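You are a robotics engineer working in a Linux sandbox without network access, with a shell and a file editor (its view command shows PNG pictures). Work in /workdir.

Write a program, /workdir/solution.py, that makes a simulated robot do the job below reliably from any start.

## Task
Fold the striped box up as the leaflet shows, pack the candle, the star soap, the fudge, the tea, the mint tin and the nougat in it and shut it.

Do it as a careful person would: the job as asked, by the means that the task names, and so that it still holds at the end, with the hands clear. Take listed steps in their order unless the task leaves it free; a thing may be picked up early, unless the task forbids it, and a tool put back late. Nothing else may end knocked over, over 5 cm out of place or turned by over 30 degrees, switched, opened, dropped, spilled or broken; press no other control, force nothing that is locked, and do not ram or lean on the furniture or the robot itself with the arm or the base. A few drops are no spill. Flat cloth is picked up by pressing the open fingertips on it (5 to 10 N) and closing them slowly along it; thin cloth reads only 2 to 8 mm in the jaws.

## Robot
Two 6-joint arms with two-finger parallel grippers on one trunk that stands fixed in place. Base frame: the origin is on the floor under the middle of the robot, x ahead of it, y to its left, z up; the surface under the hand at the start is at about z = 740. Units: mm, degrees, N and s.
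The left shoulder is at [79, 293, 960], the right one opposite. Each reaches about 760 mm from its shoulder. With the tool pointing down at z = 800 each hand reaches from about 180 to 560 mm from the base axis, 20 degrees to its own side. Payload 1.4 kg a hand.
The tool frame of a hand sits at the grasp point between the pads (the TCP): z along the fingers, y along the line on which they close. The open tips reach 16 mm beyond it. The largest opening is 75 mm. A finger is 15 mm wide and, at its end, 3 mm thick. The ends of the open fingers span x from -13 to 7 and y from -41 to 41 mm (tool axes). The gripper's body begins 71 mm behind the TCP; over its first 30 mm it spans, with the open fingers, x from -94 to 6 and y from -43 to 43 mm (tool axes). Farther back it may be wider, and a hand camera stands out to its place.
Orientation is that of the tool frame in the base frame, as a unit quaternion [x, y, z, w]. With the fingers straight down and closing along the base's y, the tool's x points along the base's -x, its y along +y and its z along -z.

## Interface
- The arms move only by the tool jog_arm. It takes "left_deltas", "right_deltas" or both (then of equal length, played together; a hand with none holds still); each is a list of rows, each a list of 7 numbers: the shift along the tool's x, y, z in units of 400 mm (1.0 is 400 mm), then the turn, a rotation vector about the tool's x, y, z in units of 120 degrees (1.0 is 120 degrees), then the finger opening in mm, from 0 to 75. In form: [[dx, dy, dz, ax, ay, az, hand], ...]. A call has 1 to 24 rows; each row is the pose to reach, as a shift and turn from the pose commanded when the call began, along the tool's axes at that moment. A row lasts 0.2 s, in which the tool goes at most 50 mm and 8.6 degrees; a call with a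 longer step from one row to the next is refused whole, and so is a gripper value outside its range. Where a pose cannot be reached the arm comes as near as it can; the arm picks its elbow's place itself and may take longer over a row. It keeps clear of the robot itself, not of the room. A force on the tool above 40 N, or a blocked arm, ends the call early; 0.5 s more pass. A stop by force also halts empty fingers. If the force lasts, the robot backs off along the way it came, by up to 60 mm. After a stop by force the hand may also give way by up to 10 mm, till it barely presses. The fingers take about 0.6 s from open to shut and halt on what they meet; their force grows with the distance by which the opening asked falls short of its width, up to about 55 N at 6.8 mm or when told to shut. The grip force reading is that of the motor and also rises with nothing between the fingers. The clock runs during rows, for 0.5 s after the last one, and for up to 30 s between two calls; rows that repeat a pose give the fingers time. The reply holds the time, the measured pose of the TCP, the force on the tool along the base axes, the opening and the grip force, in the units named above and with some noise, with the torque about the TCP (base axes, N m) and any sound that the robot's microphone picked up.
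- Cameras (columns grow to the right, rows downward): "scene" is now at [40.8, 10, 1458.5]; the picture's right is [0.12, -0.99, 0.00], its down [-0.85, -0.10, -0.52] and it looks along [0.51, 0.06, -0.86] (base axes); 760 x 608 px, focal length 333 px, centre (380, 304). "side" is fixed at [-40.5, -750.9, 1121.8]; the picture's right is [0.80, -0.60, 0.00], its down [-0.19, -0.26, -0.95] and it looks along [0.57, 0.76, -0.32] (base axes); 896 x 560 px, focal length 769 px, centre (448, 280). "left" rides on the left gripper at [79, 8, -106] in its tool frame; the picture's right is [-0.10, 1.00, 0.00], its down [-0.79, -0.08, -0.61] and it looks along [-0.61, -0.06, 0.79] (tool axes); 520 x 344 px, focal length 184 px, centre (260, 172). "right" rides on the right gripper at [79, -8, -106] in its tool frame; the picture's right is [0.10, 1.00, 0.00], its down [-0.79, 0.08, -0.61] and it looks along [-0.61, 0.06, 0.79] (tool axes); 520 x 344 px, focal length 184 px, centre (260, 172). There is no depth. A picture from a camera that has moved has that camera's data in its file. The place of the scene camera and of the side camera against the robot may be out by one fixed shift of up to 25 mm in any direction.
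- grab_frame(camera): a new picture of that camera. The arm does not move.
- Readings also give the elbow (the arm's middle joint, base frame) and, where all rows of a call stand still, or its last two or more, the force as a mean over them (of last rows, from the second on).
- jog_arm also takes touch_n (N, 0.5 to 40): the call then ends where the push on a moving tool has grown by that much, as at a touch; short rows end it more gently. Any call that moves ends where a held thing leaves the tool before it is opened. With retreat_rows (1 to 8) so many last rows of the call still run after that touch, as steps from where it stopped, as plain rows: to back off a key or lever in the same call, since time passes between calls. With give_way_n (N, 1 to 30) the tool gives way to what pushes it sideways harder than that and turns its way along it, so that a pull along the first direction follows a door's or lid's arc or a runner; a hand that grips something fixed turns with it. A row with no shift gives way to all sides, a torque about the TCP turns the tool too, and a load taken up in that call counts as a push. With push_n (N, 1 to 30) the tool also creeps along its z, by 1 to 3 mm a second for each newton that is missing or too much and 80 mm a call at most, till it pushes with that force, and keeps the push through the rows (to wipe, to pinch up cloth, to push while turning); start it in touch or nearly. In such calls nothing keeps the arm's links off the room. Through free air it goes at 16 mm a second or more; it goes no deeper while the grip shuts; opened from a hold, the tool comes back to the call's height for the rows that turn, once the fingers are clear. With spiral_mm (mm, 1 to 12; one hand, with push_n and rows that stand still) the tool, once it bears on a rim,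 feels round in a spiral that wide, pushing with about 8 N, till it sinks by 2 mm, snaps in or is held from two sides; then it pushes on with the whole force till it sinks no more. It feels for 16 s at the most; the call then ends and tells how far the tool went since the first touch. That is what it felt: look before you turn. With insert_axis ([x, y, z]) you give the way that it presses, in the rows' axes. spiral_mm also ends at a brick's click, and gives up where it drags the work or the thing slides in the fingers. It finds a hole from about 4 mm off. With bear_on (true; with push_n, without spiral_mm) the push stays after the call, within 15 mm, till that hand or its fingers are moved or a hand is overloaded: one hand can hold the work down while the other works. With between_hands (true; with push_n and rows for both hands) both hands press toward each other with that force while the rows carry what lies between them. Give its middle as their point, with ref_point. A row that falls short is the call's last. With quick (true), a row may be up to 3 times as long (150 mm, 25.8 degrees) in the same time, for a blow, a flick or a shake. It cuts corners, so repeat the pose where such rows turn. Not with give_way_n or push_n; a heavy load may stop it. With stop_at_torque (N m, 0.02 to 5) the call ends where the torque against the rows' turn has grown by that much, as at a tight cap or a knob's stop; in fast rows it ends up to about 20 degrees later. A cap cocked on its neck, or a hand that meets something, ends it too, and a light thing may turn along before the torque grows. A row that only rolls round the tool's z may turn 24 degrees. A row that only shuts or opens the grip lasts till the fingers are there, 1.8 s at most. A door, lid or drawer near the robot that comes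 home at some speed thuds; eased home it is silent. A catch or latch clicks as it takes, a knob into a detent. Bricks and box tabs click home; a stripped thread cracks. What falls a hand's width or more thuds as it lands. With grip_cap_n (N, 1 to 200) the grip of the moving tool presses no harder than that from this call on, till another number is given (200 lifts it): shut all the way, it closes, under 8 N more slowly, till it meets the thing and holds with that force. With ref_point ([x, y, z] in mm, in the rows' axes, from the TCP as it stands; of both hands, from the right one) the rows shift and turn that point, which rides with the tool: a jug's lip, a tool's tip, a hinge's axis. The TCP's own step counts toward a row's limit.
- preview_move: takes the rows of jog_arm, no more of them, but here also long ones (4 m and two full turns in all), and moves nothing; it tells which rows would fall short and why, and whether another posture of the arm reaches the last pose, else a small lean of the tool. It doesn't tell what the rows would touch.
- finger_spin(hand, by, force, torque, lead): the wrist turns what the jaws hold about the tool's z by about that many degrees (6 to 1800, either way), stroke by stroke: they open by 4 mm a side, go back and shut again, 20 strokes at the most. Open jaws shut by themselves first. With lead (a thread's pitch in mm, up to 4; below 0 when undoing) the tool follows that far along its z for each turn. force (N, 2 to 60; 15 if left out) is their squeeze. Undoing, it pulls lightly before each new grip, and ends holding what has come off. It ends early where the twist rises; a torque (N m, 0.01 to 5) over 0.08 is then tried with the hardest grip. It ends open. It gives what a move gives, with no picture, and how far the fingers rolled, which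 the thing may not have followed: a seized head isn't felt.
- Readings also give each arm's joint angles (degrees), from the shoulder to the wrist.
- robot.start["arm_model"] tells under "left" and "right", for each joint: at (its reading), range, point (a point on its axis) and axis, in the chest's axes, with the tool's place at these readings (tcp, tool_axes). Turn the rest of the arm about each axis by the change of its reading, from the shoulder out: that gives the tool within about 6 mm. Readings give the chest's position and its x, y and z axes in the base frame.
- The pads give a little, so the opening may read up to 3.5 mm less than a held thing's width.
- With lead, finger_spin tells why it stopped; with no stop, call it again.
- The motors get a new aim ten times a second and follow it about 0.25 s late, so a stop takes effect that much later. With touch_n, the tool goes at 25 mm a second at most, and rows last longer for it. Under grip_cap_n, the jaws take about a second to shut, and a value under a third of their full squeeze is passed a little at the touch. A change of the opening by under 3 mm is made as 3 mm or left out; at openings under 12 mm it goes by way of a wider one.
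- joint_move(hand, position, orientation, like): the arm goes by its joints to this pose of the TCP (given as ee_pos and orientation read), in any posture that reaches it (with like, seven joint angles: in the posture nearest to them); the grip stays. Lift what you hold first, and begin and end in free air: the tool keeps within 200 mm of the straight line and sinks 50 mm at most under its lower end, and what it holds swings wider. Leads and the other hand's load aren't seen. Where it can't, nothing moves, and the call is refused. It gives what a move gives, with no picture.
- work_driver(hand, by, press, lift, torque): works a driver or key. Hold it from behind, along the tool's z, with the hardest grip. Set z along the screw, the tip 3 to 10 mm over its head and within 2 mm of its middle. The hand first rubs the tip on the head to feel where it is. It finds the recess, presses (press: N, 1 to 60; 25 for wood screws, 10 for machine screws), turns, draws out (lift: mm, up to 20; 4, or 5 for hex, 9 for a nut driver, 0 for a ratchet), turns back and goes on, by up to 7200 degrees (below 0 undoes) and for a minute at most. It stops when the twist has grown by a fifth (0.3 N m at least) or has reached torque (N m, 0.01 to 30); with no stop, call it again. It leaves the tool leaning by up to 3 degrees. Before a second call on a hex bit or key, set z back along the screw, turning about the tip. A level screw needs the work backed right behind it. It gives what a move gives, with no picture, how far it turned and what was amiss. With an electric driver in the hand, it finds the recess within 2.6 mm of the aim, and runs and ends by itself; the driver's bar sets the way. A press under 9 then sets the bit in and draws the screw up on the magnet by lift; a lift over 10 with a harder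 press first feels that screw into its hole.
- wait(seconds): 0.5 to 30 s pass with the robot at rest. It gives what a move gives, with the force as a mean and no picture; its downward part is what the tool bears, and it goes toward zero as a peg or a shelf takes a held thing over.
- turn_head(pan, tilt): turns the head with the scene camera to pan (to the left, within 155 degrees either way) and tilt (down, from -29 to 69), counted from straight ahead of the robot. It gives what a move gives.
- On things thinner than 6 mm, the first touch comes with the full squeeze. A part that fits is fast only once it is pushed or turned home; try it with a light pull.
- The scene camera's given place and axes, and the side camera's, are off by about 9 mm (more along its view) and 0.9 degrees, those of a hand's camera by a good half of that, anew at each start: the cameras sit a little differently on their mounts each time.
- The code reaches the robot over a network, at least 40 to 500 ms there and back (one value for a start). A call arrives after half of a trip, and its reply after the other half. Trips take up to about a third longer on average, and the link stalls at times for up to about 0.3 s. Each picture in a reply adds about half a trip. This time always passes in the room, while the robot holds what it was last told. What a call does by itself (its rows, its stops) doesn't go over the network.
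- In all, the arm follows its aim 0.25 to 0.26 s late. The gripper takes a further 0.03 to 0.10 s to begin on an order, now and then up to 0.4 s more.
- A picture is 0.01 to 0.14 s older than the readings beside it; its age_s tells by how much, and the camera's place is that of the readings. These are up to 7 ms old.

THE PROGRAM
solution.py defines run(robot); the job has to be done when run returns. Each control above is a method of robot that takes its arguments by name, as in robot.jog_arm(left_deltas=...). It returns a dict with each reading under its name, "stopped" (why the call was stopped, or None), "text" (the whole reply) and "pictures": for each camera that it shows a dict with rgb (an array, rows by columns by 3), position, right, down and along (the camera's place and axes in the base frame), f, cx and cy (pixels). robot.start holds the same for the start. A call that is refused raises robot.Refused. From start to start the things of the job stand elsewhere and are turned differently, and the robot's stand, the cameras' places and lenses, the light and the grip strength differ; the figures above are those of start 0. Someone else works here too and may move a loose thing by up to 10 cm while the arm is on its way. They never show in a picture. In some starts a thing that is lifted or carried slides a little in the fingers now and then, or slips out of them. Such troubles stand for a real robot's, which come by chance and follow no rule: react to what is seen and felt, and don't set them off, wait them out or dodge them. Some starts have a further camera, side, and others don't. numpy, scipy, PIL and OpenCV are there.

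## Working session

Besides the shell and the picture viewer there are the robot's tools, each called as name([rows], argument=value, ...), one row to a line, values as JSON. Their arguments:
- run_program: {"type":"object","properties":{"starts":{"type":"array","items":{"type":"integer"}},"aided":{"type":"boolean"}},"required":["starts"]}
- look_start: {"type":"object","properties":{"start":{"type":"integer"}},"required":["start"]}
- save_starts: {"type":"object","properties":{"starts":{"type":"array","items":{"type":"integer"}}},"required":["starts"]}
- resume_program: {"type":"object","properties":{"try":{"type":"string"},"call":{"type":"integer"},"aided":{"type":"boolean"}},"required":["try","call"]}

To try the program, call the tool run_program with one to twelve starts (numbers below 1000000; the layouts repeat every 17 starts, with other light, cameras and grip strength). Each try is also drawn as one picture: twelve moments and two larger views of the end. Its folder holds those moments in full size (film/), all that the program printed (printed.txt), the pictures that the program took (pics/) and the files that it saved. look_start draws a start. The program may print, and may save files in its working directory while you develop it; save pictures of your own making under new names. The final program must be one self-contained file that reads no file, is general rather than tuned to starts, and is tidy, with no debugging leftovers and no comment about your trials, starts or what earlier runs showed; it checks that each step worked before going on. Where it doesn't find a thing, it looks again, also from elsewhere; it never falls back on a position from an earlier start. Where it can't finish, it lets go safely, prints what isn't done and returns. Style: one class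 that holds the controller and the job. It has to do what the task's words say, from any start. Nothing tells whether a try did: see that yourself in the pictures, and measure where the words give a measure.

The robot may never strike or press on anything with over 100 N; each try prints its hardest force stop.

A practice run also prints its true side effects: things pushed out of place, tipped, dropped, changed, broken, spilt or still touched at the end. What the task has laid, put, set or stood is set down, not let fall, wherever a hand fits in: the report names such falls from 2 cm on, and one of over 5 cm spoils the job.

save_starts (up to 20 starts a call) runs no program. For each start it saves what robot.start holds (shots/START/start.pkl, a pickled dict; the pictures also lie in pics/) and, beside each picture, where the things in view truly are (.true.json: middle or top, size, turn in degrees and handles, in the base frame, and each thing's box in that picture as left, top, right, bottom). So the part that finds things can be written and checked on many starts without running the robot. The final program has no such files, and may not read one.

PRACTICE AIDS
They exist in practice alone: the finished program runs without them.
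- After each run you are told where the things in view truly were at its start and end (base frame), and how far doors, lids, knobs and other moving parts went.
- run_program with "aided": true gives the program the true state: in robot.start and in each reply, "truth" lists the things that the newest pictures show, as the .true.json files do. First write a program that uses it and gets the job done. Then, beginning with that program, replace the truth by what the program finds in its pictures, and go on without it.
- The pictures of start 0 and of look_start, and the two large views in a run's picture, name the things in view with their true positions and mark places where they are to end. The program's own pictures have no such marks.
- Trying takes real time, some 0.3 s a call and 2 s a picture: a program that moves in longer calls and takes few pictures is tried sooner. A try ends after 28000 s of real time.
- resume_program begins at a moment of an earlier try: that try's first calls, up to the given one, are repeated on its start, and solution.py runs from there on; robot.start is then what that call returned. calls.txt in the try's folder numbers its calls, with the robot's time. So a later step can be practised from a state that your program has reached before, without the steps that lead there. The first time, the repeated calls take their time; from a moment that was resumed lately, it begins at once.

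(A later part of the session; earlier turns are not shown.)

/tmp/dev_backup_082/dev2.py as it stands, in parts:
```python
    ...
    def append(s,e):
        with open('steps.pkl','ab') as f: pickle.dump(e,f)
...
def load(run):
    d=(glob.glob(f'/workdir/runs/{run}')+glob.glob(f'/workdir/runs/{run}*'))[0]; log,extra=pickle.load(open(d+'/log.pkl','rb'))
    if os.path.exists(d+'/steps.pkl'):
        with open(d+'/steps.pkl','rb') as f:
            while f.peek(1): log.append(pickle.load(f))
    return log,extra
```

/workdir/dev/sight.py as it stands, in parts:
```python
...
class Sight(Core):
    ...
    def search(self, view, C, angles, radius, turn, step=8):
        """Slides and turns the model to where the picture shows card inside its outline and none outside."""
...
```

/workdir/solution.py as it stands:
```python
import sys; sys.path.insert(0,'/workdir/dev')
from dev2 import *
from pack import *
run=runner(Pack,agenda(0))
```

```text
truly, parts that move: striped box right side turns from 90 (shut) to 0 (open) degrees: 0 at the start, 0 to 151.4 on the way, 89.4 at the end; striped box right back ear turns from 90 (shut) to 0 (open) degrees: 0 at the start, -25.9 to 152.5 on the way, 89.6 at the end; striped box right front ear turns from 90 (shut) to 0 (open) degrees: 0.1 at the start, -25.5 to 152.4 on the way, 89.6 at the end; striped box right lid wing turns from 90 (shut) to 0 (open) degrees: 0 at the start, -0.7 to 152.9 on the way, 88.1 at the end; striped box back wall turns from 90 (shut) to 0 (open) degrees: 0 at the start, -1 to 90.5 on the way, 90 at the end; striped box front wall turns from 90 (shut) to 0 (open) degrees: -0.1 at the start, -2.1 to 90.5 on the way, 89.5 at the end; striped box wall top turns from 90 (shut) to 0 (open) degrees: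 -0 at the start, -0.1 to 96.6 on the way, 92.4 at the end; striped box lid flap turns from 90 (shut) to 0 (open) degrees: -0 at the start, -7.6 to 136.9 on the way, 87.5 at the end

start 1045: the program ran to its end; ended at 1278 s after 574 calls; force stops 0; side effects: none; picture: runs/088_start1045/film.png
truly, at the start (base frame, mm): striped box middle [539.0, -227.0, 741.0], turned 149.0 degrees; candle middle [500.0, 64.0, 759.0], turned -147.0 degrees; striped box inside top [539.0, -228.0, 742.0], turned 149.0 degrees; star soap middle [439.0, 28.0, 758.0], turned -160.0 degrees; fudge middle [462.0, 134.0, 758.0], turned -64.0 degrees; tea middle [400.0, 100.0, 759.0], turned -145.0 degrees; mint tin middle [423.0, 204.0, 758.0], turned -163.0 degrees; nougat middle [362.0, 170.0, 758.0], turned -57.0 degrees; striped box right side middle [439.0, -167.0, 741.0], turned to -0.0 degrees (shut 90.0, open 0.0); striped box right back ear middle [390.0, -248.0, 741.0], turned to 0.0 degrees (shut 90.0, open 0.0); striped box right front ear middle [489.0, -84.0, 741.0], turned to -0.0 degrees (shut 90.0, open 0.0); treats board middle [431.0, 117.0, 744.0], turned -151.0 degrees; striped box right lid wing middle [349.0, -336.0, 741.0], turned to 0.0 degrees (shut 90.0, open 0.0); striped box back wall middle [490.0, -309.0, 741.0], turned to -0.0 degrees (shut 90.0, open 0.0); striped box front wall middle [589.0, -145.0, 741.0], turned to -0.0 degrees (shut 90.0, open 0.0); striped box wall top middle [603.0, -121.0, 741.0], turned to -0.0 degrees (shut 90.0, open 0.0)
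truly, at the end (base frame, mm): striped box middle [396.0, -115.0, 741.0], turned -177.0 degrees; candle middle [441.0, -143.0, 752.0], turned 177.0 degrees; striped box inside top [396.0, -116.0, 742.0], turned -177.0 degrees; star soap middle [353.0, -149.0, 751.0], turned -179.0 degrees; fudge middle [397.0, -153.0, 751.0], turned -87.0 degrees; tea middle [438.0, -90.0, 752.0], turned -177.0 degrees; mint tin middle [352.0, -94.0, 751.0], turned 145.0 degrees; nougat middle [393.0, -92.0, 751.0], turned -87.0 degrees; treats board middle [431.0, 117.0, 744.0], turned -151.0 degrees; striped box wall top middle [392.0, -47.0, 793.0], turned to 86.3 degrees (shut 90.0, open 0.0); striped box right front ear middle [331.0, -51.0, 767.0], turned to 89.6 degrees (shut 90.0, open 0.0); striped box front wall middle [392.0, -45.0, 767.0], turned to 89.5 degrees (shut 90.0, open 0.0); striped box inner wall middle [393.0, -50.0, 768.0], turned to 92.8 degrees (shut 90.0, open 0.0); striped box lid flap middle [393.0, -54.0, 772.0], turned to 87.9 degrees (shut 90.0, open 0.0); striped box right back ear middle [335.0, -185.0, 767.0], turned to 89.5 degrees (shut 90.0, open 0.0); striped box left front ear middle [454.0, -45.0, 767.0], turned to 89.6 degrees (shut 90.0, open 0.0)
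truly, parts that move: striped box right side turns from 90 (shut) to 0 (open) degrees: -0 at the start, -0 to 147.1 on the way, 89.4 at the end; striped box right back ear turns from 90 (shut) to 0 (open) degrees: 0 at the start, -13.4 to 152 on the way, 89.5 at the end; striped box right front ear turns from 90 (shut) to 0 (open) degrees: -0 at the start, -13.1 to 152.8 on the way, 89.6 at the end; striped box right lid wing turns from 90 (shut) to 0 (open) degrees: 0 at the start, -0.3 to 154.2 on the way, 88 at the end; striped box back wall turns from 90 (shut) to 0 (open) degrees: -0 at the start, -0.7 to 90.5 on the way, 87.7 at the end; striped box front wall turns from 90 (shut) to 0 (open) degrees: -0 at the start, -0.8 to 90.5 on the way, 89.5 at the end; striped box wall top turns from 90 (shut) to 0 (open) degrees: -0 at the start, -1.1 to 91.1 on the way, 86.3 at the end; striped box lid flap turns from 90 (shut) to 0 (open) degrees: 0 at the start, -6.8 to 137.2 on the way, 87.9 at the end

start 95: the program ran to its end; ended at 1498 s after 646 calls; force stops 1, the hardest at 40 N; side effects: none; picture: runs/088_start95/film.png
truly, at the start (base frame, mm): striped box middle [390.0, -81.0, 741.0], turned -157.0 degrees; candle middle [294.0, 249.0, 760.0], turned 37.0 degrees; striped box inside top [391.0, -82.0, 742.0], turned -157.0 degrees; star soap middle [352.0, 289.0, 758.0], turned 24.0 degrees; fudge middle [338.0, 182.0, 760.0], turned 120.0 degrees; tea middle [396.0, 220.0, 760.0], turned 39.0 degrees; mint tin middle [381.0, 115.0, 760.0], turned 21.0 degrees; nougat middle [440.0, 153.0, 760.0], turned 127.0 degrees; striped box right front ear middle [245.0, -38.0, 741.0], turned to -0.0 degrees (shut 90.0, open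 0.0); treats board middle [367.0, 201.0, 746.0], turned 33.0 degrees; striped box right side middle [283.0, -127.0, 741.0], turned to -0.0 degrees (shut 90.0, open 0.0); striped box front wall middle [352.0, 7.0, 741.0], turned to -0.1 degrees (shut 90.0, open 0.0); striped box wall top middle [341.0, 33.0, 741.0], turned to 0.0 degrees (shut 90.0, open 0.0); striped box inner wall middle [330.0, 59.0, 741.0], turned to 0.0 degrees (shut 90.0, open 0.0); striped box right back ear middle [321.0, -214.0, 741.0], turned to -0.0 degrees (shut 90.0, open 0.0); striped box back wall middle [428.0, -169.0, 741.0], turned to 0.0 degrees (shut 90.0, open 0.0)
truly, at the end (base frame, mm): striped box middle [379.0, -63.0, 741.0], turned 175.0 degrees; candle middle [418.0, -90.0, 752.0], turned -26.0 degrees; striped box inside top [379.0, -65.0, 742.0], turned 175.0 degrees; star soap middle [324.0, -84.0, 751.0], turned -53.0 degrees; fudge middle [374.0, -90.0, 751.0], turned 86.0 degrees; tea middle [423.0, -40.0, 752.0], turned -5.0 degrees; mint tin middle [339.0, -32.0, 751.0], turned -18.0 degrees; nougat middle [382.0, -34.0, 751.0], turned 86.0 degrees; treats board middle [367.0, 201.0, 744.0], turned 33.0 degrees; striped box wall top middle [385.0, 4.0, 793.0], turned to 91.9 degrees (shut 90.0, open 0.0); striped box right front ear middle [323.0, 9.0, 767.0], turned to 89.6 degrees (shut 90.0, open 0.0); striped box front wall middle [385.0, 6.0, 767.0], turned to 89.5 degrees (shut 90.0, open 0.0); striped box inner wall middle [385.0, 1.0, 767.0], turned to 87.3 degrees (shut 90.0, open 0.0); striped box lid flap middle [385.0, -1.0, 765.0], turned to 87.8 degrees (shut 90.0, open 0.0); striped box left front ear middle [447.0, -1.0, 767.0], turned to 89.6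 degrees (shut 90.0, open 0.0); striped box right lid wing middle [291.0, -57.0, 770.0], turned to 88.1 degrees (shut 90.0, open 0.0)
truly, parts that move: striped box right front ear turns from 90 (shut) to 0 (open) degrees: -0 at the start, -14.1 to 152.7 on the way, 89.6 at the end; striped box right side turns from 90 (shut) to 0 (open) degrees: -0 at the start, -0 to 147.6 on the way, 89.4 at the end; striped box front wall turns from 90 (shut) to 0 (open) degrees: -0.1 at the start, -1.8 to 90.5 on the way, 89.5 at the end; striped box wall top turns from 90 (shut) to 0 (open) degrees: 0 at the start, -0.6 to 96.8 on the way, 91.9 at the end; striped box inner wall turns from 90 (shut) to 0 (open) degrees: 0 at the start, -0.1 to 127 on the way, 87.3 at the end; striped box right back ear turns from 90 (shut) to 0 (open) degrees: -0 at the start, -14.4 to 151.8 on the way, 89.9 at the end; striped box back wall turns from 90 (shut) to 0 (open) degrees: 0 at the start, -1.5 to 90.5 on the way, 90.2 at the end; striped box left front ear turns from 90 (shut) to 0 (open) degrees: -0 at the start, -9.1 to 152.8 on the way, 89.6 at the end
Trouble: stopped in row 4 (right hand): the force on the tool passed its limit at 40 N (the readings are from after the stop); the commanded pose is now the measured one

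start 1094: the program ran to its end; ended at 1440 s after 645 calls; force stops 1, the hardest at 40 N; side effects: none; picture: runs/088_start1094/film.png
truly, at the start (base frame, mm): striped box middle [351.0, -183.0, 741.0], turned -153.0 degrees; candle middle [536.0, 56.0, 759.0], turned -154.0 degrees; striped box inside top [351.0, -185.0, 742.0], turned -153.0 degrees; star soap middle [471.0, 28.0, 758.0], turned -167.0 degrees; fudge middle [505.0, 130.0, 758.0], turned -71.0 degrees; tea middle [441.0, 104.0, 759.0], turned -152.0 degrees; mint tin middle [475.0, 204.0, 758.0], turned -170.0 degrees; nougat middle [410.0, 178.0, 758.0], turned -64.0 degrees; striped box front wall middle [307.0, -98.0, 741.0], turned to -0.0 degrees (shut 90.0, open 0.0); striped box wall top middle [294.0, -73.0, 741.0], turned to -0.0 degrees (shut 90.0, open 0.0); striped box inner wall middle [281.0, -49.0, 741.0], turned to -0.0 degrees (shut 90.0, open 0.0); striped box right front ear middle [203.0, -152.0, 741.0], turned to -0.0 degrees (shut 90.0, open 0.0); striped box left front ear middle [410.0, -44.0, 741.0], turned to -0.0 degrees (shut 90.0, open 0.0); striped box right side middle [247.0, -237.0, 741.0], turned to 0.0 degrees (shut 90.0, open 0.0); striped box left side middle [455.0, -129.0, 741.0], turned to -0.0 degrees (shut 90.0, open 0.0); treats board middle [473.0, 117.0, 744.0], turned -158.0 degrees
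truly, at the end (base frame, mm): striped box middle [338.0, -91.0, 741.0], turned 172.0 degrees; candle middle [378.0, -122.0, 752.0], turned 163.0 degrees; striped box inside top [338.0, -92.0, 742.0], turned 172.0 degrees; star soap middle [289.0, -117.0, 751.0], turned 169.0 degrees; fudge middle [334.0, -120.0, 751.0], turned -98.0 degrees; tea middle [383.0, -74.0, 752.0], turned 172.0 degrees; mint tin middle [298.0, -60.0, 751.0], turned 130.0 degrees; nougat middle [340.0, -65.0, 751.0], turned -97.0 degrees; treats board middle [473.0, 117.0, 744.0], turned -158.0 degrees; striped box wall top middle [347.0, -24.0, 793.0], turned to 89.9 degrees (shut 90.0, open 0.0); striped box front wall middle [348.0, -22.0, 767.0], turned to 89.5 degrees (shut 90.0, open 0.0); striped box inner wall middle [347.0, -27.0, 767.0], turned to 89.3 degrees (shut 90.0, open 0.0); striped box lid flap middle [347.0, -29.0, 765.0], turned to 88.1 degrees (shut 90.0, open 0.0); striped box left front ear middle [409.0, -33.0, 767.0], turned to 89.6 degrees (shut 90.0, open 0.0); striped box right lid wing middle [251.0, -80.0, 770.0], turned to 88.0 degrees (shut 90.0, open 0.0); striped box right side middle [248.0, -79.0, 767.0], turned to 89.4 degrees (shut 90.0, open 0.0)
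truly, parts that move: striped box front wall turns from 90 (shut) to 0 (open) degrees: -0 at the start, -0.9 to 90.5 on the way, 89.5 at the end; striped box wall top turns from 90 (shut) to 0 (open) degrees: -0 at the start, -0.6 to 94.3 on the way, 89.9 at the end; striped box inner wall turns from 90 (shut) to 0 (open) degrees: -0 at the start, -0.1 to 139.6 on the way, 89.3 at the end; striped box right front ear turns from 90 (shut) to 0 (open) degrees: -0 at the start, -15.7 to 152.3 on the way, 89.6 at the end; striped box left front ear turns from 90 (shut) to 0 (open) degrees: -0 at the start, -9.4 to 153.3 on the way, 89.6 at the end; striped box right side turns from 90 (shut) to 0 (open) degrees: 0 at the start, 0 to 148.2 on the way, 89.4 at the end; striped box left side turns from 90 (shut) to 0 (open) degrees: -0 at the start, -0 to 145.5 on the way, 89.4 at the end; striped box back wall turns from 90 (shut) to 0 (open) degrees: -0 at the start, -1.3 to 90.5 on the way, 90.3 at the end
Trouble: the star soap isn't between the fingers

start 1059: the program ran to its end; ended at 1471 s after 622 calls; force stops 0; side effects: none; picture: runs/088_start1059/film.png
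truly, at the start (base frame, mm): striped box middle [468.0, -316.0, 741.0], turned -153.0 degrees; candle middle [493.0, 128.0, 759.0], turned 71.0 degrees; striped box inside top [468.0, -317.0, 742.0], turned -153.0 degrees; star soap middle [518.0, 194.0, 758.0], turned 58.0 degrees; fudge middle [567.0, 98.0, 758.0], turned 154.0 degrees; tea middle [594.0, 162.0, 759.0], turned 73.0 degrees; mint tin middle [641.0, 67.0, 758.0], turned 55.0 degrees; nougat middle [668.0, 131.0, 758.0], turned 161.0 degrees; striped box inner wall middle [398.0, -181.0, 741.0], turned to 0.0 degrees (shut 90.0, open 0.0); striped box wall top middle [411.0, -206.0, 741.0], turned to -0.0 degrees (shut 90.0, open 0.0); striped box front wall middle [424.0, -231.0, 741.0], turned to -0.0 degrees (shut 90.0, open 0.0); striped box right front ear middle [320.0, -284.0, 741.0], turned to -0.0 degrees (shut 90.0, open 0.0); striped box left front ear middle [528.0, -177.0, 741.0], turned to -0.0 degrees (shut 90.0, open 0.0); striped box right side middle [364.0, -370.0, 741.0], turned to -0.0 degrees (shut 90.0, open 0.0); striped box left side middle [572.0, -263.0, 741.0], turned to -0.0 degrees (shut 90.0, open 0.0); striped box back wall middle [512.0, -401.0, 741.0], turned to -0.0 degrees (shut 90.0, open 0.0)
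truly, at the end (base frame, mm): striped box middle [410.0, -36.0, 741.0], turned 173.0 degrees; candle middle [450.0, -66.0, 752.0], turned 20.0 degrees; striped box inside top [410.0, -37.0, 742.0], turned 173.0 degrees; star soap middle [362.0, -58.0, 751.0], turned 30.0 degrees; fudge middle [407.0, -67.0, 751.0], turned 83.0 degrees; tea middle [456.0, -19.0, 752.0], turned -7.0 degrees; mint tin middle [372.0, -11.0, 751.0], turned -7.0 degrees; nougat middle [416.0, -15.0, 751.0], turned 83.0 degrees; striped box right front ear middle [357.0, 39.0, 767.0], turned to 89.6 degrees (shut 90.0, open 0.0); striped box wall top middle [419.0, 31.0, 793.0], turned to 92.1 degrees (shut 90.0, open 0.0); striped box front wall middle [419.0, 34.0, 767.0], turned to 89.5 degrees (shut 90.0, open 0.0); striped box lid flap middle [418.0, 25.0, 772.0], turned to 88.0 degrees (shut 90.0, open 0.0); striped box inner wall middle [418.0, 29.0, 767.0], turned to 87.1 degrees (shut 90.0, open 0.0); striped box right lid wing middle [322.0, -26.0, 774.0], turned to 88.0 degrees (shut 90.0, open 0.0); striped box right side middle [320.0, -24.0, 767.0], turned to 89.5 degrees (shut 90.0, open 0.0); striped box left front ear middle [480.0, 23.0, 767.0], turned to 89.6 degrees (shut 90.0, open 0.0)
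truly, parts that move: striped box inner wall turns from 90 (shut) to 0 (open) degrees: 0 at the start, -0.1 to 127 on the way, 87.1 at the end; striped box wall top turns from 90 (shut) to 0 (open) degrees: -0 at the start, -1.4 to 96.7 on the way, 92.1 at the end; striped box front wall turns from 90 (shut) to 0 (open) degrees: -0 at the start, -0.2 to 90.5 on the way, 89.5 at the end; striped box right front ear turns from 90 (shut) to 0 (open) degrees: -0 at the start, -9.9 to 152.2 on the way, 89.6 at the end; striped box left front ear turns from 90 (shut) to 0 (open) degrees: -0 at the start, -10.5 to 153 on the way, 89.6 at the end; striped box right side turns from 90 (shut) to 0 (open) degrees: -0 at the start, -0 to 145.5 on the way, 89.5 at the end; striped box left side turns from 90 (shut) to 0 (open) degrees: -0 at the start, -0 to 145.9 on the way, 89.5 at the end; striped box back wall turns from 90 (shut) to 0 (open) degrees: -0 at the start, -1.3 to 90.5 on the way, 87.7 at the end
Trouble: the fudge isn't between the fingers

start 1004: the program ran to its end; ended at 1680 s after 733 calls; force stops 1, the hardest at 40 N; side effects: treats board was pushed out of place; picture: runs/088_start1004/film.png
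truly, at the start (base frame, mm): striped box middle [318.0, -116.0, 741.0], turned -157.0 degrees; candle middle [378.0, 150.0, 759.0], turned 99.0 degrees; striped box inside top [318.0, -117.0, 742.0], turned -157.0 degrees; star soap middle [370.0, 220.0, 758.0], turned 86.0 degrees; fudge middle [458.0, 157.0, 758.0], turned -178.0 degrees; tea middle [452.0, 227.0, 759.0], turned 101.0 degrees; mint tin middle [538.0, 164.0, 758.0], turned 83.0 degrees; nougat middle [531.0, 234.0, 758.0], turned -171.0 degrees; striped box front wall middle [281.0, -28.0, 741.0], turned to -0.0 degrees (shut 90.0, open 0.0); striped box left side middle [426.0, -70.0, 741.0], turned to -0.0 degrees (shut 90.0, open 0.0); striped box wall top middle [270.0, -1.0, 741.0], turned to -0.0 degrees (shut 90.0, open 0.0); striped box left front ear middle [388.0, 18.0, 741.0], turned to -0.0 degrees (shut 90.0, open 0.0); striped box back wall middle [355.0, -204.0, 741.0], turned to -0.0 degrees (shut 90.0, open 0.0); striped box inner wall middle [259.0, 24.0, 741.0], turned to -0.0 degrees (shut 90.0, open 0.0); striped box right side middle [210.0, -161.0, 741.0], turned to -0.0 degrees (shut 90.0, open 0.0); striped box left back ear middle [462.0, -158.0, 741.0], turned to 0.0 degrees (shut 90.0, open 0.0)
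truly, at the end (base frame, mm): striped box middle [373.0, 191.0, 741.0], turned 170.0 degrees; candle middle [411.0, 155.0, 752.0], turned 55.0 degrees; striped box inside top [373.0, 190.0, 742.0], turned 170.0 degrees; star soap middle [327.0, 169.0, 751.0], turned 28.0 degrees; fudge middle [370.0, 157.0, 751.0], turned 81.0 degrees; tea middle [417.0, 200.0, 752.0], turned 81.0 degrees; mint tin middle [334.0, 218.0, 751.0], turned 35.0 degrees; nougat middle [376.0, 212.0, 751.0], turned 80.0 degrees; striped box lid flap middle [333.0, -37.0, 835.0], turned to 75.3 degrees (shut 90.0, open 0.0); striped box wall top middle [385.0, 258.0, 793.0], turned to 84.5 degrees (shut 90.0, open 0.0); striped box right side middle [283.0, 207.0, 767.0], turned to 88.9 degrees (shut 90.0, open 0.0); striped box right front ear middle [324.0, 268.0, 767.0], turned to 89.9 degrees (shut 90.0, open 0.0); striped box inner wall middle [385.0, 255.0, 768.0], turned to 94.7 degrees (shut 90.0, open 0.0); striped box front wall middle [385.0, 260.0, 767.0], turned to 89.5 degrees (shut 90.0, open 0.0); striped box right back ear middle [298.0, 134.0, 767.0], turned to 85.8 degrees (shut 90.0, open 0.0); striped box left lid wing middle [431.0, 6.0, 802.0], turned to 85.7 degrees (shut 90.0, open 0.0)
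truly, parts that move: striped box front wall turns from 90 (shut) to 0 (open) degrees: -0 at the start, -0.2 to 90.5 on the way, 89.5 at the end; striped box left side turns from 90 (shut) to 0 (open) degrees: -0 at the start, -0 to 144.3 on the way, 89.1 at the end; striped box wall top turns from 90 (shut) to 0 (open) degrees: -0 at the start, -1.1 to 89.7 on the way, 84.5 at the end; striped box left front ear turns from 90 (shut) to 0 (open) degrees: -0 at the start, -7.4 to 152.7 on the way, 89.6 at the end; striped box back wall turns from 90 (shut) to 0 (open) degrees: -0 at the start, -1.6 to 91 on the way, 11.9 at the end; striped box inner wall turns from 90 (shut) to 0 (open) degrees: -0 at the start, -0.1 to 127.7 on the way, 94.7 at the end; striped box right side turns from 90 (shut) to 0 (open) degrees: -0 at the start, -0 to 148.5 on the way, 88.9 at the end; striped box left back ear turns from 90 (shut) to 0 (open) degrees: 0 at the start, -7.7 to 152.5 on the way, 84.5 at the end
Trouble: stopped in row 5 (left hand): the held thing left the tool; the commanded pose is now the measured one
Trouble: stopped in row 8 (left hand): the held thing left the tool; the commanded pose is now the measured one
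Trouble: the lid isn't shut
Trouble: the right hand has no hold on the card
Trouble: the box wasn't found
Trouble: the box wasn't found
Trouble: the box wasn't found

start 1027: the program ran to its end; ended at 1445 s after 610 calls; force stops 1, the hardest at 40 N; side effects: none; picture: runs/088_start1027/film.png
truly, at the start (base frame, mm): striped box middle [445.0, -248.0, 741.0], turned 142.0 degrees; candle middle [501.0, 60.0, 759.0], turned -128.0 degrees; striped box inside top [444.0, -249.0, 742.0], turned 142.0 degrees; star soap middle [456.0, 6.0, 758.0], turned -141.0 degrees; fudge middle [441.0, 113.0, 758.0], turned -45.0 degrees; tea middle [395.0, 61.0, 759.0], turned -126.0 degrees; mint tin middle [382.0, 166.0, 758.0], turned -144.0 degrees; nougat middle [335.0, 114.0, 758.0], turned -38.0 degrees; striped box right side middle [352.0, -176.0, 741.0], turned to 0.0 degrees (shut 90.0, open 0.0); striped box right front ear middle [412.0, -100.0, 741.0], turned to -0.0 degrees (shut 90.0, open 0.0); treats board middle [418.0, 87.0, 744.0], turned -132.0 degrees; striped box right back ear middle [295.0, -252.0, 741.0], turned to 0.0 degrees (shut 90.0, open 0.0); striped box front wall middle [503.0, -172.0, 741.0], turned to -0.0 degrees (shut 90.0, open 0.0); striped box wall top middle [521.0, -150.0, 741.0], turned to -0.0 degrees (shut 90.0, open 0.0); striped box inner wall middle [538.0, -128.0, 741.0], turned to -0.0 degrees (shut 90.0, open 0.0); striped box back wall middle [386.0, -324.0, 741.0], turned to -0.0 degrees (shut 90.0, open 0.0)
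truly, at the end (base frame, mm): striped box middle [356.0, -140.0, 741.0], turned -178.0 degrees; candle middle [397.0, -170.0, 752.0], turned -158.0 degrees; striped box inside top [356.0, -141.0, 742.0], turned -178.0 degrees; star soap middle [311.0, -175.0, 751.0], turned 180.0 degrees; fudge middle [356.0, -175.0, 751.0], turned -88.0 degrees; tea middle [395.0, -118.0, 752.0], turned -178.0 degrees; mint tin middle [309.0, -120.0, 751.0], turned 178.0 degrees; nougat middle [353.0, -117.0, 751.0], turned -87.0 degrees; treats board middle [418.0, 87.0, 744.0], turned -132.0 degrees; striped box right back ear middle [295.0, -209.0, 767.0], turned to 89.5 degrees (shut 90.0, open 0.0); striped box back wall middle [358.0, -210.0, 767.0], turned to 88.8 degrees (shut 90.0, open 0.0); striped box left back ear middle [422.0, -205.0, 767.0], turned to 89.5 degrees (shut 90.0, open 0.0); striped box wall top middle [354.0, -72.0, 793.0], turned to 90.2 degrees (shut 90.0, open 0.0); striped box lid middle [356.0, -144.0, 792.0], turned to 92.0 degrees (shut 90.0, open 0.0); striped box right front ear middle [292.0, -74.0, 767.0], turned to 89.6 degrees (shut 90.0, open 0.0); striped box right lid wing middle [268.0, -144.0, 772.0], turned to 88.0 degrees (shut 90.0, open 0.0)
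truly, parts that move: striped box right side turns from 90 (shut) to 0 (open) degrees: 0 at the start, 0 to 140.6 on the way, 89.4 at the end; striped box right front ear turns from 90 (shut) to 0 (open) degrees: -0 at the start, -9.9 to 152.4 on the way, 89.6 at the end; striped box right back ear turns from 90 (shut) to 0 (open) degrees: 0 at the start, -8 to 152.6 on the way, 89.5 at the end; striped box front wall turns from 90 (shut) to 0 (open) degrees: -0 at the start, -0.3 to 90.5 on the way, 89.5 at the end; striped box wall top turns from 90 (shut) to 0 (open) degrees: -0 at the start, -1 to 94.6 on the way, 90.2 at the end; striped box inner wall turns from 90 (shut) to 0 (open) degrees: -0 at the start, -0.1 to 127.7 on the way, 89 at the end; striped box back wall turns from 90 (shut) to 0 (open) degrees: -0 at the start, -0.8 to 90.5 on the way, 88.8 at the end; striped box lid flap turns from 90 (shut) to 0 (open) degrees: 0 at the start, -7.7 to 137.7 on the way, 88.1 at the end

start 1073: the program ran to its end; ended at 1389 s after 608 calls; force stops 0; side effects: none; picture: runs/088_start1073/film.png
truly, at the start (base frame, mm): striped box middle [506.0, -108.0, 741.0], turned 166.0 degrees; candle middle [463.0, 82.0, 761.0], turned 158.0 degrees; striped box inside top [506.0, -109.0, 742.0], turned 166.0 degrees; star soap middle [399.0, 111.0, 760.0], turned 145.0 degrees; fudge middle [498.0, 153.0, 760.0], turned -119.0 degrees; tea middle [435.0, 184.0, 760.0], turned 160.0 degrees; mint tin middle [533.0, 225.0, 759.0], turned 142.0 degrees; nougat middle [471.0, 256.0, 758.0], turned -112.0 degrees; striped box right side middle [393.0, -80.0, 741.0], turned to 0.0 degrees (shut 90.0, open 0.0); striped box right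 front ear middle [416.0, 14.0, 741.0], turned to 0.1 degrees (shut 90.0, open 0.0); striped box right back ear middle [370.0, -172.0, 741.0], turned to 0.0 degrees (shut 90.0, open 0.0); treats board middle [467.0, 169.0, 746.0], turned 154.0 degrees; striped box right lid wing middle [356.0, -268.0, 741.0], turned to 0.0 degrees (shut 90.0, open 0.0); striped box front wall middle [530.0, -15.0, 741.0], turned to -0.1 degrees (shut 90.0, open 0.0); striped box back wall middle [483.0, -201.0, 741.0], turned to 0.0 degrees (shut 90.0, open 0.0); striped box wall top middle [536.0, 12.0, 741.0], turned to -0.0 degrees (shut 90.0, open 0.0)
truly, at the end (base frame, mm): striped box middle [404.0, -61.0, 741.0], turned 174.0 degrees; candle middle [443.0, -91.0, 752.0], turned 116.0 degrees; striped box inside top [404.0, -62.0, 742.0], turned 174.0 degrees; star soap middle [350.0, -83.0, 751.0], turned 100.0 degrees; fudge middle [397.0, -92.0, 751.0], turned -97.0 degrees; tea middle [446.0, -42.0, 752.0], turned 85.0 degrees; mint tin middle [362.0, -32.0, 751.0], turned 80.0 degrees; nougat middle [404.0, -38.0, 751.0], turned -96.0 degrees; treats board middle [467.0, 169.0, 744.0], turned 154.0 degrees; striped box right front ear middle [349.0, 12.0, 767.0], turned to 89.6 degrees (shut 90.0, open 0.0); striped box wall top middle [411.0, 6.0, 793.0], turned to 92.5 degrees (shut 90.0, open 0.0); striped box front wall middle [411.0, 9.0, 767.0], turned to 89.5 degrees (shut 90.0, open 0.0); striped box inner wall middle [411.0, 3.0, 767.0], turned to 86.7 degrees (shut 90.0, open 0.0); striped box lid flap middle [410.0, 1.0, 768.0], turned to 88.0 degrees (shut 90.0, open 0.0); striped box right lid wing middle [316.0, -54.0, 771.0], turned to 88.0 degrees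 (shut 90.0, open 0.0); striped box right side middle [313.0, -52.0, 767.0], turned to 89.4 degrees (shut 90.0, open 0.0)
truly, parts that move: striped box right side turns from 90 (shut) to 0 (open) degrees: 0 at the start, 0 to 150.8 on the way, 89.4 at the end; striped box right front ear turns from 90 (shut) to 0 (open) degrees: 0.1 at the start, -23.2 to 152.5 on the way, 89.6 at the end; striped box right back ear turns from 90 (shut) to 0 (open) degrees: 0 at the start, -23.5 to 153 on the way, 89.6 at the end; striped box right lid wing turns from 90 (shut) to 0 (open) degrees: 0 at the start, -0.7 to 153.1 on the way, 88 at the end; striped box front wall turns from 90 (shut) to 0 (open) degrees: -0.1 at the start, -1.3 to 90.5 on the way, 89.5 at the end; striped box back wall turns from 90 (shut) to 0 (open) degrees: 0 at the start, -1.8 to 90.5 on the way, 89.2 at the end; striped box wall top turns from 90 (shut) to 0 (open) degrees: -0 at the start, -1.1 to 96.8 on the way, 92.5 at the end; striped box lid flap turns from 90 (shut) to 0 (open) degrees: -0 at the start, -9 to 135.5 on the way, 88 at the end
```

```bash
cd /workdir; cp /tmp/solution_082.py solution.py; grep -n "DONE set the box" -B4 -A75 runs/088_start1004/log.txt | cut -c1-210 | grep -v "gripped\|  lies\| put tip" | tail -70
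```

```text
118-526 1199s twisted flap tip [ 27.3 228.8  58.1] e [-1.2  2.6  4.1] F [2. 3. 2.] w 1.6 29.1 front=90 fs=89 top=87 ffe=90 inner=94 ns=90 fbe=84 nw=85 flap=135 nbe=87 fw=86 nfe=90 [404 -108 2 y164 t1]
119-529 1204s DONE crease the flap front=90 fs=89 top=87 ffe=90 inner=94 ns=90 fbe=84 nw=85 flap=75 nbe=87 fw=86 nfe=90 [402 -108 2 y164 t1]
120-529 1204s route [ 370.4 -162.7] 164.1 [ 390.4 -102.7] 174.1 n 258 slack 25.0 toll 1.0 7
121-537 1222s   see scene 0.76 122 [ 2.4  1.7 -0.1] 1.2
122:537 1222s DONE set the box down front=90 fs=89 top=85 ffe=90 inner=94 ns=90 fbe=84 nw=85 flap=75 nbe=86 fw=86 nfe=90 [413 -49 0 y173 t0]
123-541 1226s   see scene 0.80 138 [-0.1 -0.8 -0.2] 0.0 back 16>16~2(-0)
125-544 1236s    # ['stopped in row 5 (left hand): the held thing left the tool; the commanded pose is now the measured one']
126-546 1238s TROUBLE Trouble('stopped in row 5 (left hand): the held thing left the tool; the commanded pose is now the measured one') front=90 fs=89 top=85 ffe=90 inner=94 ns=90 fbe=84 nw=85 flap=75 nbe=86 fw
127-555 1249s   see scene 0.81 137 [ 0.2 -1.3 -0.1] 0.0
128-559 1254s   see scene 0.80 138 [ 0.5 -0.5 -0.1] -0.0 back 16>17~2(-0)
132-567 1272s DONE pack the candle front=90 fs=89 top=85 ffe=90 back=20 inner=94 ns=90 fbe=85 nw=85 flap=75 nbe=86 fw=86 nfe=90 [413 -49 0 y173 t0]
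133-573 1282s   see scene 0.83 144 [-0.  -0.1 -0.1] -0.2 back 17>17~2(20)
135-577 1295s    # ['stopped in row 8 (left hand): the held thing left the tool; the commanded pose is now the measured one']
136-579 1297s TROUBLE Trouble('stopped in row 8 (left hand): the held thing left the tool; the commanded pose is now the measured one') front=90 fs=89 top=85 ffe=90 back=20 inner=94 ns=90 fbe=85 nw=85 flap=75 n
137-588 1309s   see scene 0.83 143 [-0.2 -0.3 -0. ] -0.1
138-592 1316s   see scene 0.86 156 [-0.1  0.5 -0.1] -0.3 back 18>18~2(20)
142-600 1332s DONE pack the star soap front=90 fs=89 top=85 ffe=90 back=20 inner=94 ns=90 fbe=85 nw=85 flap=75 nbe=86 fw=86 nfe=90 [413 -49 0 y173 t0]
143-606 1341s   see scene 0.82 145 [-0.1 -0.2 -0.1] 0.0 back 18>18~2(20)
147-614 1360s DONE pack the fudge front=90 fs=89 top=85 ffe=90 back=20 inner=94 ns=90 fbe=85 nw=85 flap=75 nbe=86 fw=86 nfe=90 [413 -49 0 y173 t0]
148-620 1370s   see scene 0.83 154 [ 0.4 -0.3 -0.1] 0.2 back 18>18~2(20)
152-628 1387s DONE pack the tea front=90 fs=89 top=85 ffe=90 back=20 inner=94 ns=90 fbe=85 nw=85 flap=75 nbe=86 fw=86 nfe=90 [413 -49 0 y173 t0]
153-634 1396s   see scene 0.80 144 [ 0.2 -0.3 -0. ] 0.1 back 18>18~2(20)
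157-642 1413s DONE pack the mint tin front=90 fs=89 top=85 ffe=90 back=20 inner=94 ns=90 fbe=85 nw=85 flap=75 nbe=86 fw=86 nfe=90 [413 -49 0 y173 t0]
158-648 1422s   see scene 0.80 151 [-0.2  0.5 -0. ] -0.0 back 18>19~2(20)
162-656 1442s DONE pack the nougat front=90 fs=89 top=85 ffe=90 back=20 inner=94 ns=90 fbe=85 nw=85 flap=75 nbe=86 fw=86 nfe=90 [413 -49 0 y173 t0]
163-659 1448s DONE check that all is packed front=90 fs=89 top=85 ffe=90 back=20 inner=94 ns=90 fbe=85 nw=85 flap=75 nbe=86 fw=86 nfe=90 [413 -49 0 y173 t0]
164-660 1448s   see scene 0.84 159 [ 0.1 -0.  -0.1] -0.0
165-667 1472s lid over tip [10.8 21.9 99.8] e [  7.3 -21.4  40.4] F [ 0. 17. 27.] w 74.9 0.4 front=90 fs=89 top=85 ffe=90 back=91 inner=94 ns=90 fbe=85 nw=80 flap=75 nbe=86 lid=37 fw=86 nfe=90 [412 -44 4 y173 t
166-669 1476s guiding tip [  4.8 -47.2  87.6] e [ 1.3 -0.1  1.7] F [ 3. -1.  2.] w 0.0 41.9 front=90 fs=89 top=85 ffe=90 back=91 inner=95 ns=90 fbe=85 nw=78 flap=75 nbe=86 lid=37 fw=86 nfe=90 [413 -30 0 y173 t0
167-670 1478s entered tip [  5.  -54.4  66.8] e [ 1.5 -3.3 -1.1] F [ 1. -2. -0.] w 0.0 41.8 front=90 fs=89 top=85 ffe=90 back=91 inner=95 ns=90 fbe=85 nw=78 flap=98 nbe=86 lid=37 fw=86 nfe=90 [416 -6 0 y174 t0]
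168-672 1482s down tip [ 7.5 29.9 58.8] e [ 4.  -8.9 13.9] F [-2. 11. 26.] w 74.9 0.0 front=90 fs=89 top=84 ffe=90 back=91 inner=95 ns=90 fbe=85 nw=78 flap=75 nbe=86 lid=37 fw=86 nfe=90 [416 13 0 y174 t0]
169-678 1492s   see scene 0.87 120 [-72.1  42.5  -0. ] -0.5 back 90>95~1(77) lid 90>51~6(22) flap 88>66~13(75)
170-680 1501s   see right 0.59 32 [20.  -0.9 -0.1] 0.8 back 95>95~4(44) lid 52>63~6(18) flap 70>70~22(75)
171-680 1501s shut tip [ 90.6  59.3 190.7] e [ 0.6 -0.7  0.7] F [ 3.  2. -1.] w 74.9 0.2 front=90 fs=89 top=84 ffe=90 back=44 inner=95 ns=89 fbe=86 nw=78 flap=75 nbe=86 lid=18 fw=86 nfe=90 [417 33 0 y174 t0]
172-680 1501s TROUBLE Trouble("the lid isn't shut") front=90 fs=89 top=84 ffe=90 back=44 inner=95 ns=89 fbe=86 nw=78 flap=75 nbe=86 lid=18 fw=86 nfe=90 [417 33 0 y174 t0]
173-688 1516s   see scene 0.82 126 [-2.4  3.  -0.1] 0.0 back 95>98~1(44) lid 52>53~7(18) flap 70>69~15(75)
174-690 1527s   see right 0.51 28 [20.8 -2.1 -0.1] 1.3 back 98>98~3(44) lid 52>59~3(18) flap 70>70~4(75)
175-692 1538s   see scene 0.83 132 [-0.3  0.4 -0.1] 0.1
176-692 1538s route [ 459.2 -155.4] 174.6 [ 409.2 -155.4] -175.4 n 2718 slack 30.0 toll 63.0 6
177-695 1570s pinched tip [88.8  5.2 34.5] e [ 0.2  1.7 -1.2] F [-1. -0.  0.] w 0.0 21.0 front=90 fs=89 top=84 ffe=90 back=5 inner=95 ns=89 fbe=84 nw=78 flap=106 nbe=86 lid=16 fw=86 nfe=90 [373 191 0 y170 t0]
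178-695 1570s TROUBLE Trouble('the right hand has no hold on the card') front=90 fs=89 top=84 ffe=90 back=5 inner=95 ns=89 fbe=84 nw=78 flap=106 nbe=86 lid=16 fw=86 nfe=90 [373 191 0 y170 t0]
179-703 1581s   see scene 0.13 9 [  1.2 -34.5  -0.1] 1.7 back 99>105~10(12) lid 52>53~15(16) flap 70>66~13(75)
180-706 1598s   see right 0.28 11 [21.8 -2.3 -0.1] 1.7 back 99>98~9(12) lid 52>47~10(16) flap 70>67~13(75)
181-706 1598s TROUBLE Trouble("the box wasn't found") front=90 fs=89 top=84 ffe=90 back=12 inner=95 ns=89 fbe=84 nw=78 flap=75 nbe=86 lid=16 fw=86 nfe=90 [373 191 0 y170 t0]
182-714 1618s   see scene 0.23 20 [24.6 -0.8 -0.2] -1.9 back 99>104~7(12) lid 52>55~11(16) flap 70>70~15(75)
183-717 1636s   see right 0.10 10 [22.5 -2.7 -0.1] 1.3 back 99>99~9(12) lid 52>48~10(16) flap 70>66~13(75)
184-717 1636s TROUBLE Trouble("the box wasn't found") front=90 fs=89 top=84 ffe=90 back=12 inner=95 ns=89 fbe=84 nw=78 flap=75 nbe=86 lid=16 fw=86 nfe=90 [373 191 0 y170 t0]
185-725 1653s   see scene 0.20 15 [24.9 -2.4 -0.2] -1.4 back 99>103~8(12) lid 52>54~12(16) flap 70>70~15(75)
186-728 1668s   see right 0.29 12 [22.5 -4.4 -0.1] 1.2 back 99>96~6(12) lid 52>48~9(16) flap 70>68~12(75)
187-728 1668s TROUBLE Trouble("the box wasn't found") front=90 fs=89 top=84 ffe=90 back=12 inner=95 ns=89 fbe=84 nw=78 flap=75 nbe=86 lid=16 fw=86 nfe=90 [373 191 0 y170 t0]
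188-733 1680s GAVE UP
```

View /workdir/runs/088_start1004/film.png

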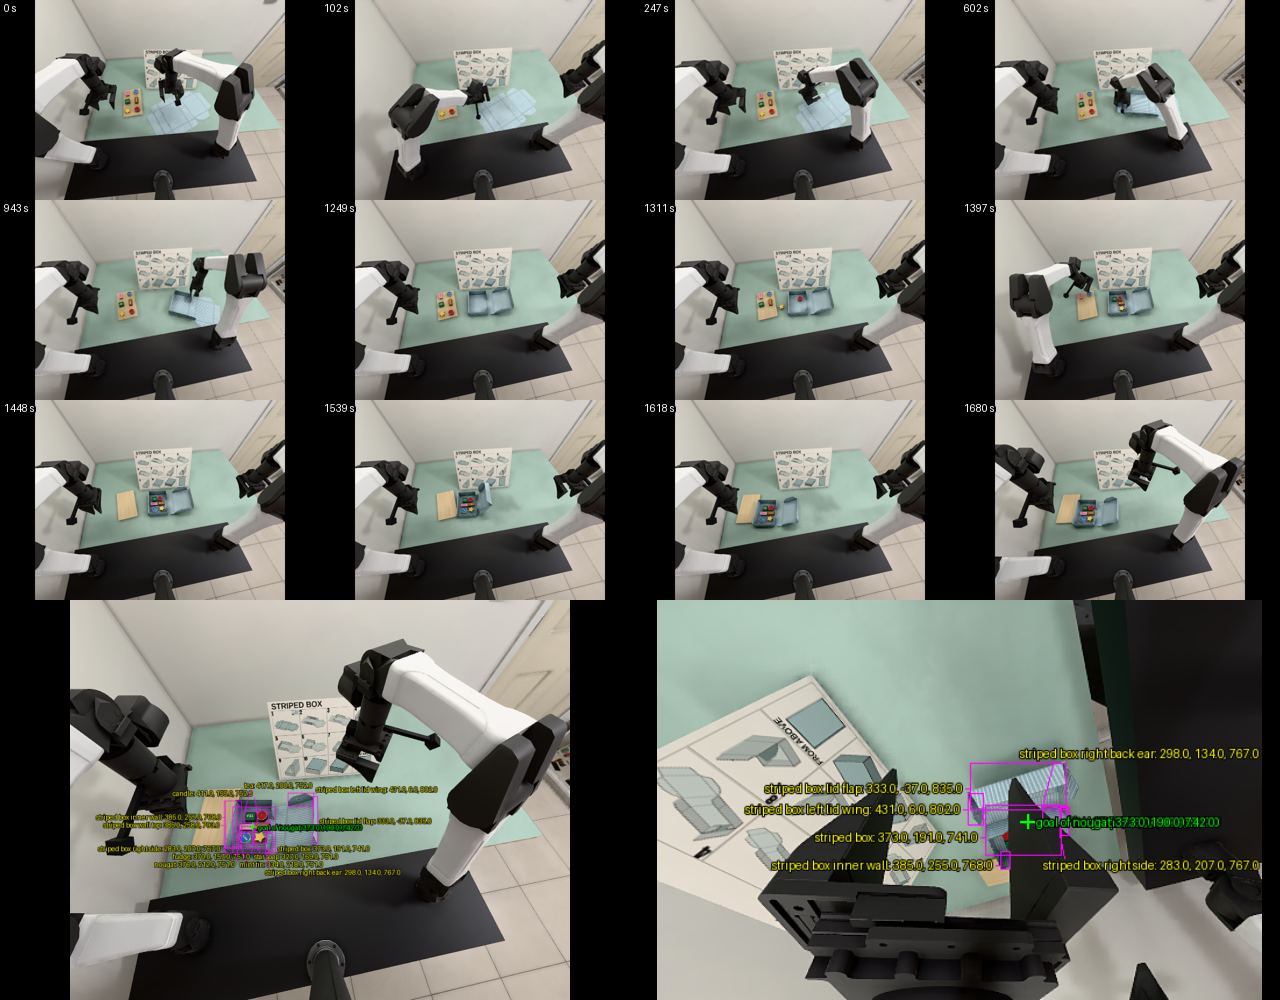

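```bash
cd /workdir/dev; cat > /tmp/wing.py <<'EOF_PY'
import sys,re; sys.path.insert(0,'/workdir/dev')
from dev2 import *
for d in sorted(glob.glob('/workdir/runs/08[018]_start*')):
    t=open(d+'/log.txt').read(); m=re.search(r'(\d+) \d+s lid over tip .*? e (\[.*?\]) F (\[.*?\])',t)
    if not m: continue
    log,_=load(d.split('/')[-1]); n=int(m.group(1))
    out=[]
    for w in ('near wing','far wing'):
        a=[(e['n'],e['ang'].get(w,0)) for e in log if e['n']<n-3]; i=int(np.argmax([x[1] for x in a]))
        after=[x[1] for x in a[i+1:]]
        out.append(f"{a[i][1]:.1f}>{after[4]:.1f}>{after[-1]:.1f}")
    e=[e for e in log if e['n']==n-4][0]['ang']; f=[e for e in log if e['n']==n][0]['ang']
    print(d[-13:],*out,'sides',e['near side'],e['far side'],'ears',e['near back ear'],e['far back ear'],'lid',f['lid'],m.group(2),m.group(3))
    del log
EOF_PY
python /tmp/wing.py
```

```text
s/081_start67 152.5>85.5>85.3 154.5>86.6>86.4 sides 89.1 89.2 ears 85.9 84.8 lid 64.2 [1.1 2.2 1.9] [2. 4. 3.]
s/081_start68 153.1>85.9>85.8 153.7>86.2>86.1 sides 88.9 89.2 ears 84.1 84.2 lid 63.6 [1.  3.1 2.5] [1. 4. 5.]
s/081_start69 154.0>86.6>86.5 153.3>86.3>86.2 sides 89.5 89.5 ears 84.8 84.8 lid 64.1 [1.3 0.9 1.8] [-0.  1.  3.]
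s/081_start70 153.2>87.3>87.2 153.6>87.6>87.5 sides 89.4 89.4 ears 85.5 84.9 lid 63.3 [-0.1 -0.7  2.1] [3. 1. 2.]
s/081_start71 153.6>86.2>86.1 153.8>86.3>86.2 sides 89.7 89.6 ears 84.7 85.2 lid 65.6 [1.5 1.1 1. ] [2. 2. 3.]
s/081_start77 151.2>85.8>85.6 153.3>87.0>87.0 sides 89.6 89.6 ears 85.1 85.5 lid 63.4 [1.2 0.3 2.4] [0. 1. 3.]
s/081_start78 153.3>85.8>85.7 153.4>85.9>85.9 sides 89.5 89.5 ears 83.4 84.0 lid 62.9 [ 0.9 -0.2  1.9] [2. 2. 3.]
s/081_start79 153.2>85.9>85.8 152.4>85.3>85.2 sides 89.2 89.3 ears 84.9 84.9 lid 64.3 [1.8 1.1 1.5] [-1.  3.  4.]
s/081_start80 152.1>85.2>85.1 153.2>85.9>85.8 sides 89.2 89.2 ears 84.8 85.0 lid 64.6 [0.9 1.1 2.7] [1. 2. 3.]
s/081_start81 152.9>85.8>85.7 154.7>86.8>86.7 sides 89.4 89.4 ears 84.6 84.1 lid 63.6 [0.8 1.7 2.6] [1. 2. 3.]
s/081_start82 151.3>84.6>84.5 152.7>85.3>85.3 sides 89.2 89.4 ears 84.3 84.7 lid 64.1 [1.  1.4 2. ] [0. 2. 3.]
s/081_start83 153.8>86.1>86.0 152.7>85.3>85.2 sides 89.1 89.1 ears 84.2 83.9 lid 63.3 [1.1 0.8 1.7] [-0.  2.  2.]
088_start1004 151.0>84.8>84.7 154.0>86.5>86.5 sides 90.4 89.1 ears 85.9 84.6 lid 37.1 [  7.3 -21.4  40.4] [ 0. 17. 27.]
088_start1005 152.9>86.1>86.0 153.7>86.6>86.6 sides 89.5 89.5 ears 84.8 84.7 lid 62.4 [ 1.2 -0.3  3.4] [1. 2. 3.]
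088_start1027 154.3>87.1>86.9 153.5>86.5>86.4 sides 89.3 89.3 ears 84.8 84.6 lid 63.9 [1.2 0.6 2. ] [1. 2. 4.]
088_start1045 154.2>86.5>86.4 153.0>85.6>85.6 sides 89.6 89.2 ears 84.2 84.6 lid 63.5 [1.1 0.1 3.2] [-1.  2.  4.]
088_start1059 154.3>87.3>87.2 154.4>87.3>87.3 sides 89.5 89.5 ears 85.3 85.4 lid 64.9 [1.7 1.4 2.4] [-0.  3.  4.]
088_start1073 153.1>86.2>86.1 153.6>86.4>86.4 sides 89.6 89.6 ears 85.0 84.7 lid 62.8 [0.9 0.8 2.4] [2. 2. 1.]
088_start1094 153.8>86.6>86.5 154.6>87.0>86.9 sides 89.3 89.3 ears 83.8 84.4 lid 63.8 [1.  0.1 2. ] [1. 1. 3.]
s/088_start95 153.5>86.3>86.2 152.6>85.8>85.8 sides 89.5 89.5 ears 84.3 85.3 lid 63.9 [1.7 0.  2. ] [0. 2. 3.]
```

```bash
cd /workdir; grep -l -E " (nw|fw|nfe|ffe|nbe|fbe|ns|fs)=(15[6-9]|1[6-9][0-9])" runs/*/log.txt | head -20; grep -h -o -E " (nw|fw|nfe|ffe|nbe|fbe|ns|fs|flap|inner)=(15[4-9]|1[6-9][0-9])" runs/*/log.txt | sort | uniq -c; grep -h "twisted .* wing" runs/088*/log.txt | cut -c1-120; ls *.md dev/*.md notes* 2>/dev/null; grep -n "ns=9[01]" runs/088_start1004/log.txt | head -3 | cut -c1-220
```

```text
runs/041_start3/log.txt
runs/042_start12/log.txt
runs/081_start67/log.txt
      6  fbe=154
      3  ffe=154
      2  fs=154
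      1  fs=157
      1  fs=158
     21  fw=154
      5  fw=155
      2  nbe=154
      1  nbe=155
      1  nbe=156
      1  nfe=154
      1  ns=154
      1  ns=157
     26  nw=154
      3  nw=155
500 1116s twisted near wing tip [ 55.2 193.2  91.8] e [-2.8  0.7 -0.7] F [0. 1. 1.] w 0.8 54.4 front=90 fs=89 top=87 ffe
513 1160s twisted far wing tip [-58.7 193.9  91.7] e [-0.6  1.9 -0.5] F [-2.  1.  3.] w 1.6 28.3 front=90 fs=89 top=87 f
489 1096s twisted near wing tip [ 59.2 193.2  93.1] e [1.3 0.7 0.6] F [ 1. -1.  0.] w 0.9 56.6 ns=90 nbe=86 nfe=90 nw=15
502 1133s twisted far wing tip [-58.9 196.   90.6] e [-0.9  1.3  0.8] F [-2.  0.  3.] w 1.5 24.7 ns=90 nbe=86 nfe=90 nw=
466 1103s twisted near wing tip [ 60.8 195.3  93.3] e [2.9 2.8 0.8] F [2. 3. 1.] w 0.9 57.5 ns=89 nfe=90 nbe=86 front=90
479 1142s twisted far wing tip [-58.1 197.   86.6] e [ 0.1  1.7 -1.5] F [-2.  0.  2.] w 1.2 24.7 ns=89 nfe=90 nbe=85 fro
428 959s twisted near wing tip [ 58.4 193.9  93. ] e [0.3 1.8 0.8] F [2. 2. 1.] w 0.9 58.8 ns=90 nbe=86 nfe=90 nw=154 fr
441 995s twisted far wing tip [-59.4 195.7  88.4] e [-1.2  0.9 -0.4] F [-0. -2.  1.] w 0.9 57.9 ns=90 nbe=86 nfe=90 nw=8
464 1084s twisted near wing tip [ 59.  194.1  94.1] e [1.  1.6 1.6] F [1. 1. 2.] w 1.0 58.7 inner=87 top=94 front=90 nfe
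477 1124s twisted far wing tip [-57.  197.3  86.4] e [ 0.9  2.  -2.7] F [-2.  1.  3.] w 1.0 58.9 inner=87 top=94 front=9
589 1189s twisted near wing tip [ 59.2 193.9  92.9] e [1.3 1.4 0.4] F [1. 0. 1.] w 1.2 54.4 front=90 top=93 inner=87 nfe
602 1231s twisted far wing tip [-58.1 193.7  91.4] e [0.  0.9 0. ] F [-2.  0.  2.] w 1.6 28.6 front=90 top=93 inner=88 n
464 1048s twisted near wing tip [ 59.3 193.1  92.9] e [1.4 0.6 0.4] F [ 1. -0.  0.] w 0.9 52.4 ns=90 nfe=90 nbe=86 nw=15
477 1084s twisted far wing tip [-59.3 196.5  89.6] e [-1.3  1.5  0.1] F [-2.  0.  3.] w 1.6 24.3 ns=90 nfe=90 nbe=86 nw=
486 1072s twisted near wing tip [ 60.2 195.4  91.7] e [ 2.3  2.9 -0.8] F [1. 1. 1.] w 1.2 25.4 front=90 top=92 inner=88 
499 1114s twisted far wing tip [-58.2 193.9  90.5] e [-0.1  1.9 -1.6] F [-2.  0.  2.] w 1.2 25.2 front=90 top=92 inner=8
508 1082s twisted near wing tip [ 56.3 192.6  93.4] e [-1.6  0.1  0.8] F [1. 3. 1.] w 1.0 24.8 front=90 top=88 nfe=90 in
521 1120s twisted far wing tip [-58.7 192.4  91.7] e [-0.6 -1.2  1.4] F [-2. -2.  1.] w 1.5 26.9 front=90 top=88 nfe=90 
502 1164s twisted near wing tip [ 57.5 193.5  92.7] e [-0.4  1.   0.1] F [1. 1. 1.] w 1.1 56.8 nfe=90 ns=90 front=90 top
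515 1203s twisted far wing tip [-57.6 195.9  88.3] e [ 0.3  0.9 -1.1] F [-1.  1.  3.] w 1.5 24.8 nfe=90 ns=90 front=90 t
92:443 954s pinched tip [89.7  4.2 35.6] e [-0.5  0.7 -0.2] F [0. 0. 0.] w 1.6 27.6 front=90 fs=89 top=88 ffe=90 inner=91 ns=91 fbe=85 nbe=-4 nfe=90 [378 -219 0 y154 t0]
94:454 979s pinched tip [ 82.9 101.2  39. ] e [1.1 0.1 0.1] F [-0.  0.  0.] w 1.2 54.1 front=90 fs=89 top=88 ffe=90 inner=91 ns=90 fbe=85 nbe=14 nfe=90 [333 -190 1 y175 t1]
95:456 986s twisted near back ear tip [77.4 36.4 39.3] e [1.2 0.9 0.3] F [-2. -1. -0.] w 1.2 54.0 front=90 fs=89 top=88 ffe=90 inner=91 ns=90 fbe=85 nbe=153 nfe=90 [337 -187 1 y173 t0]
```

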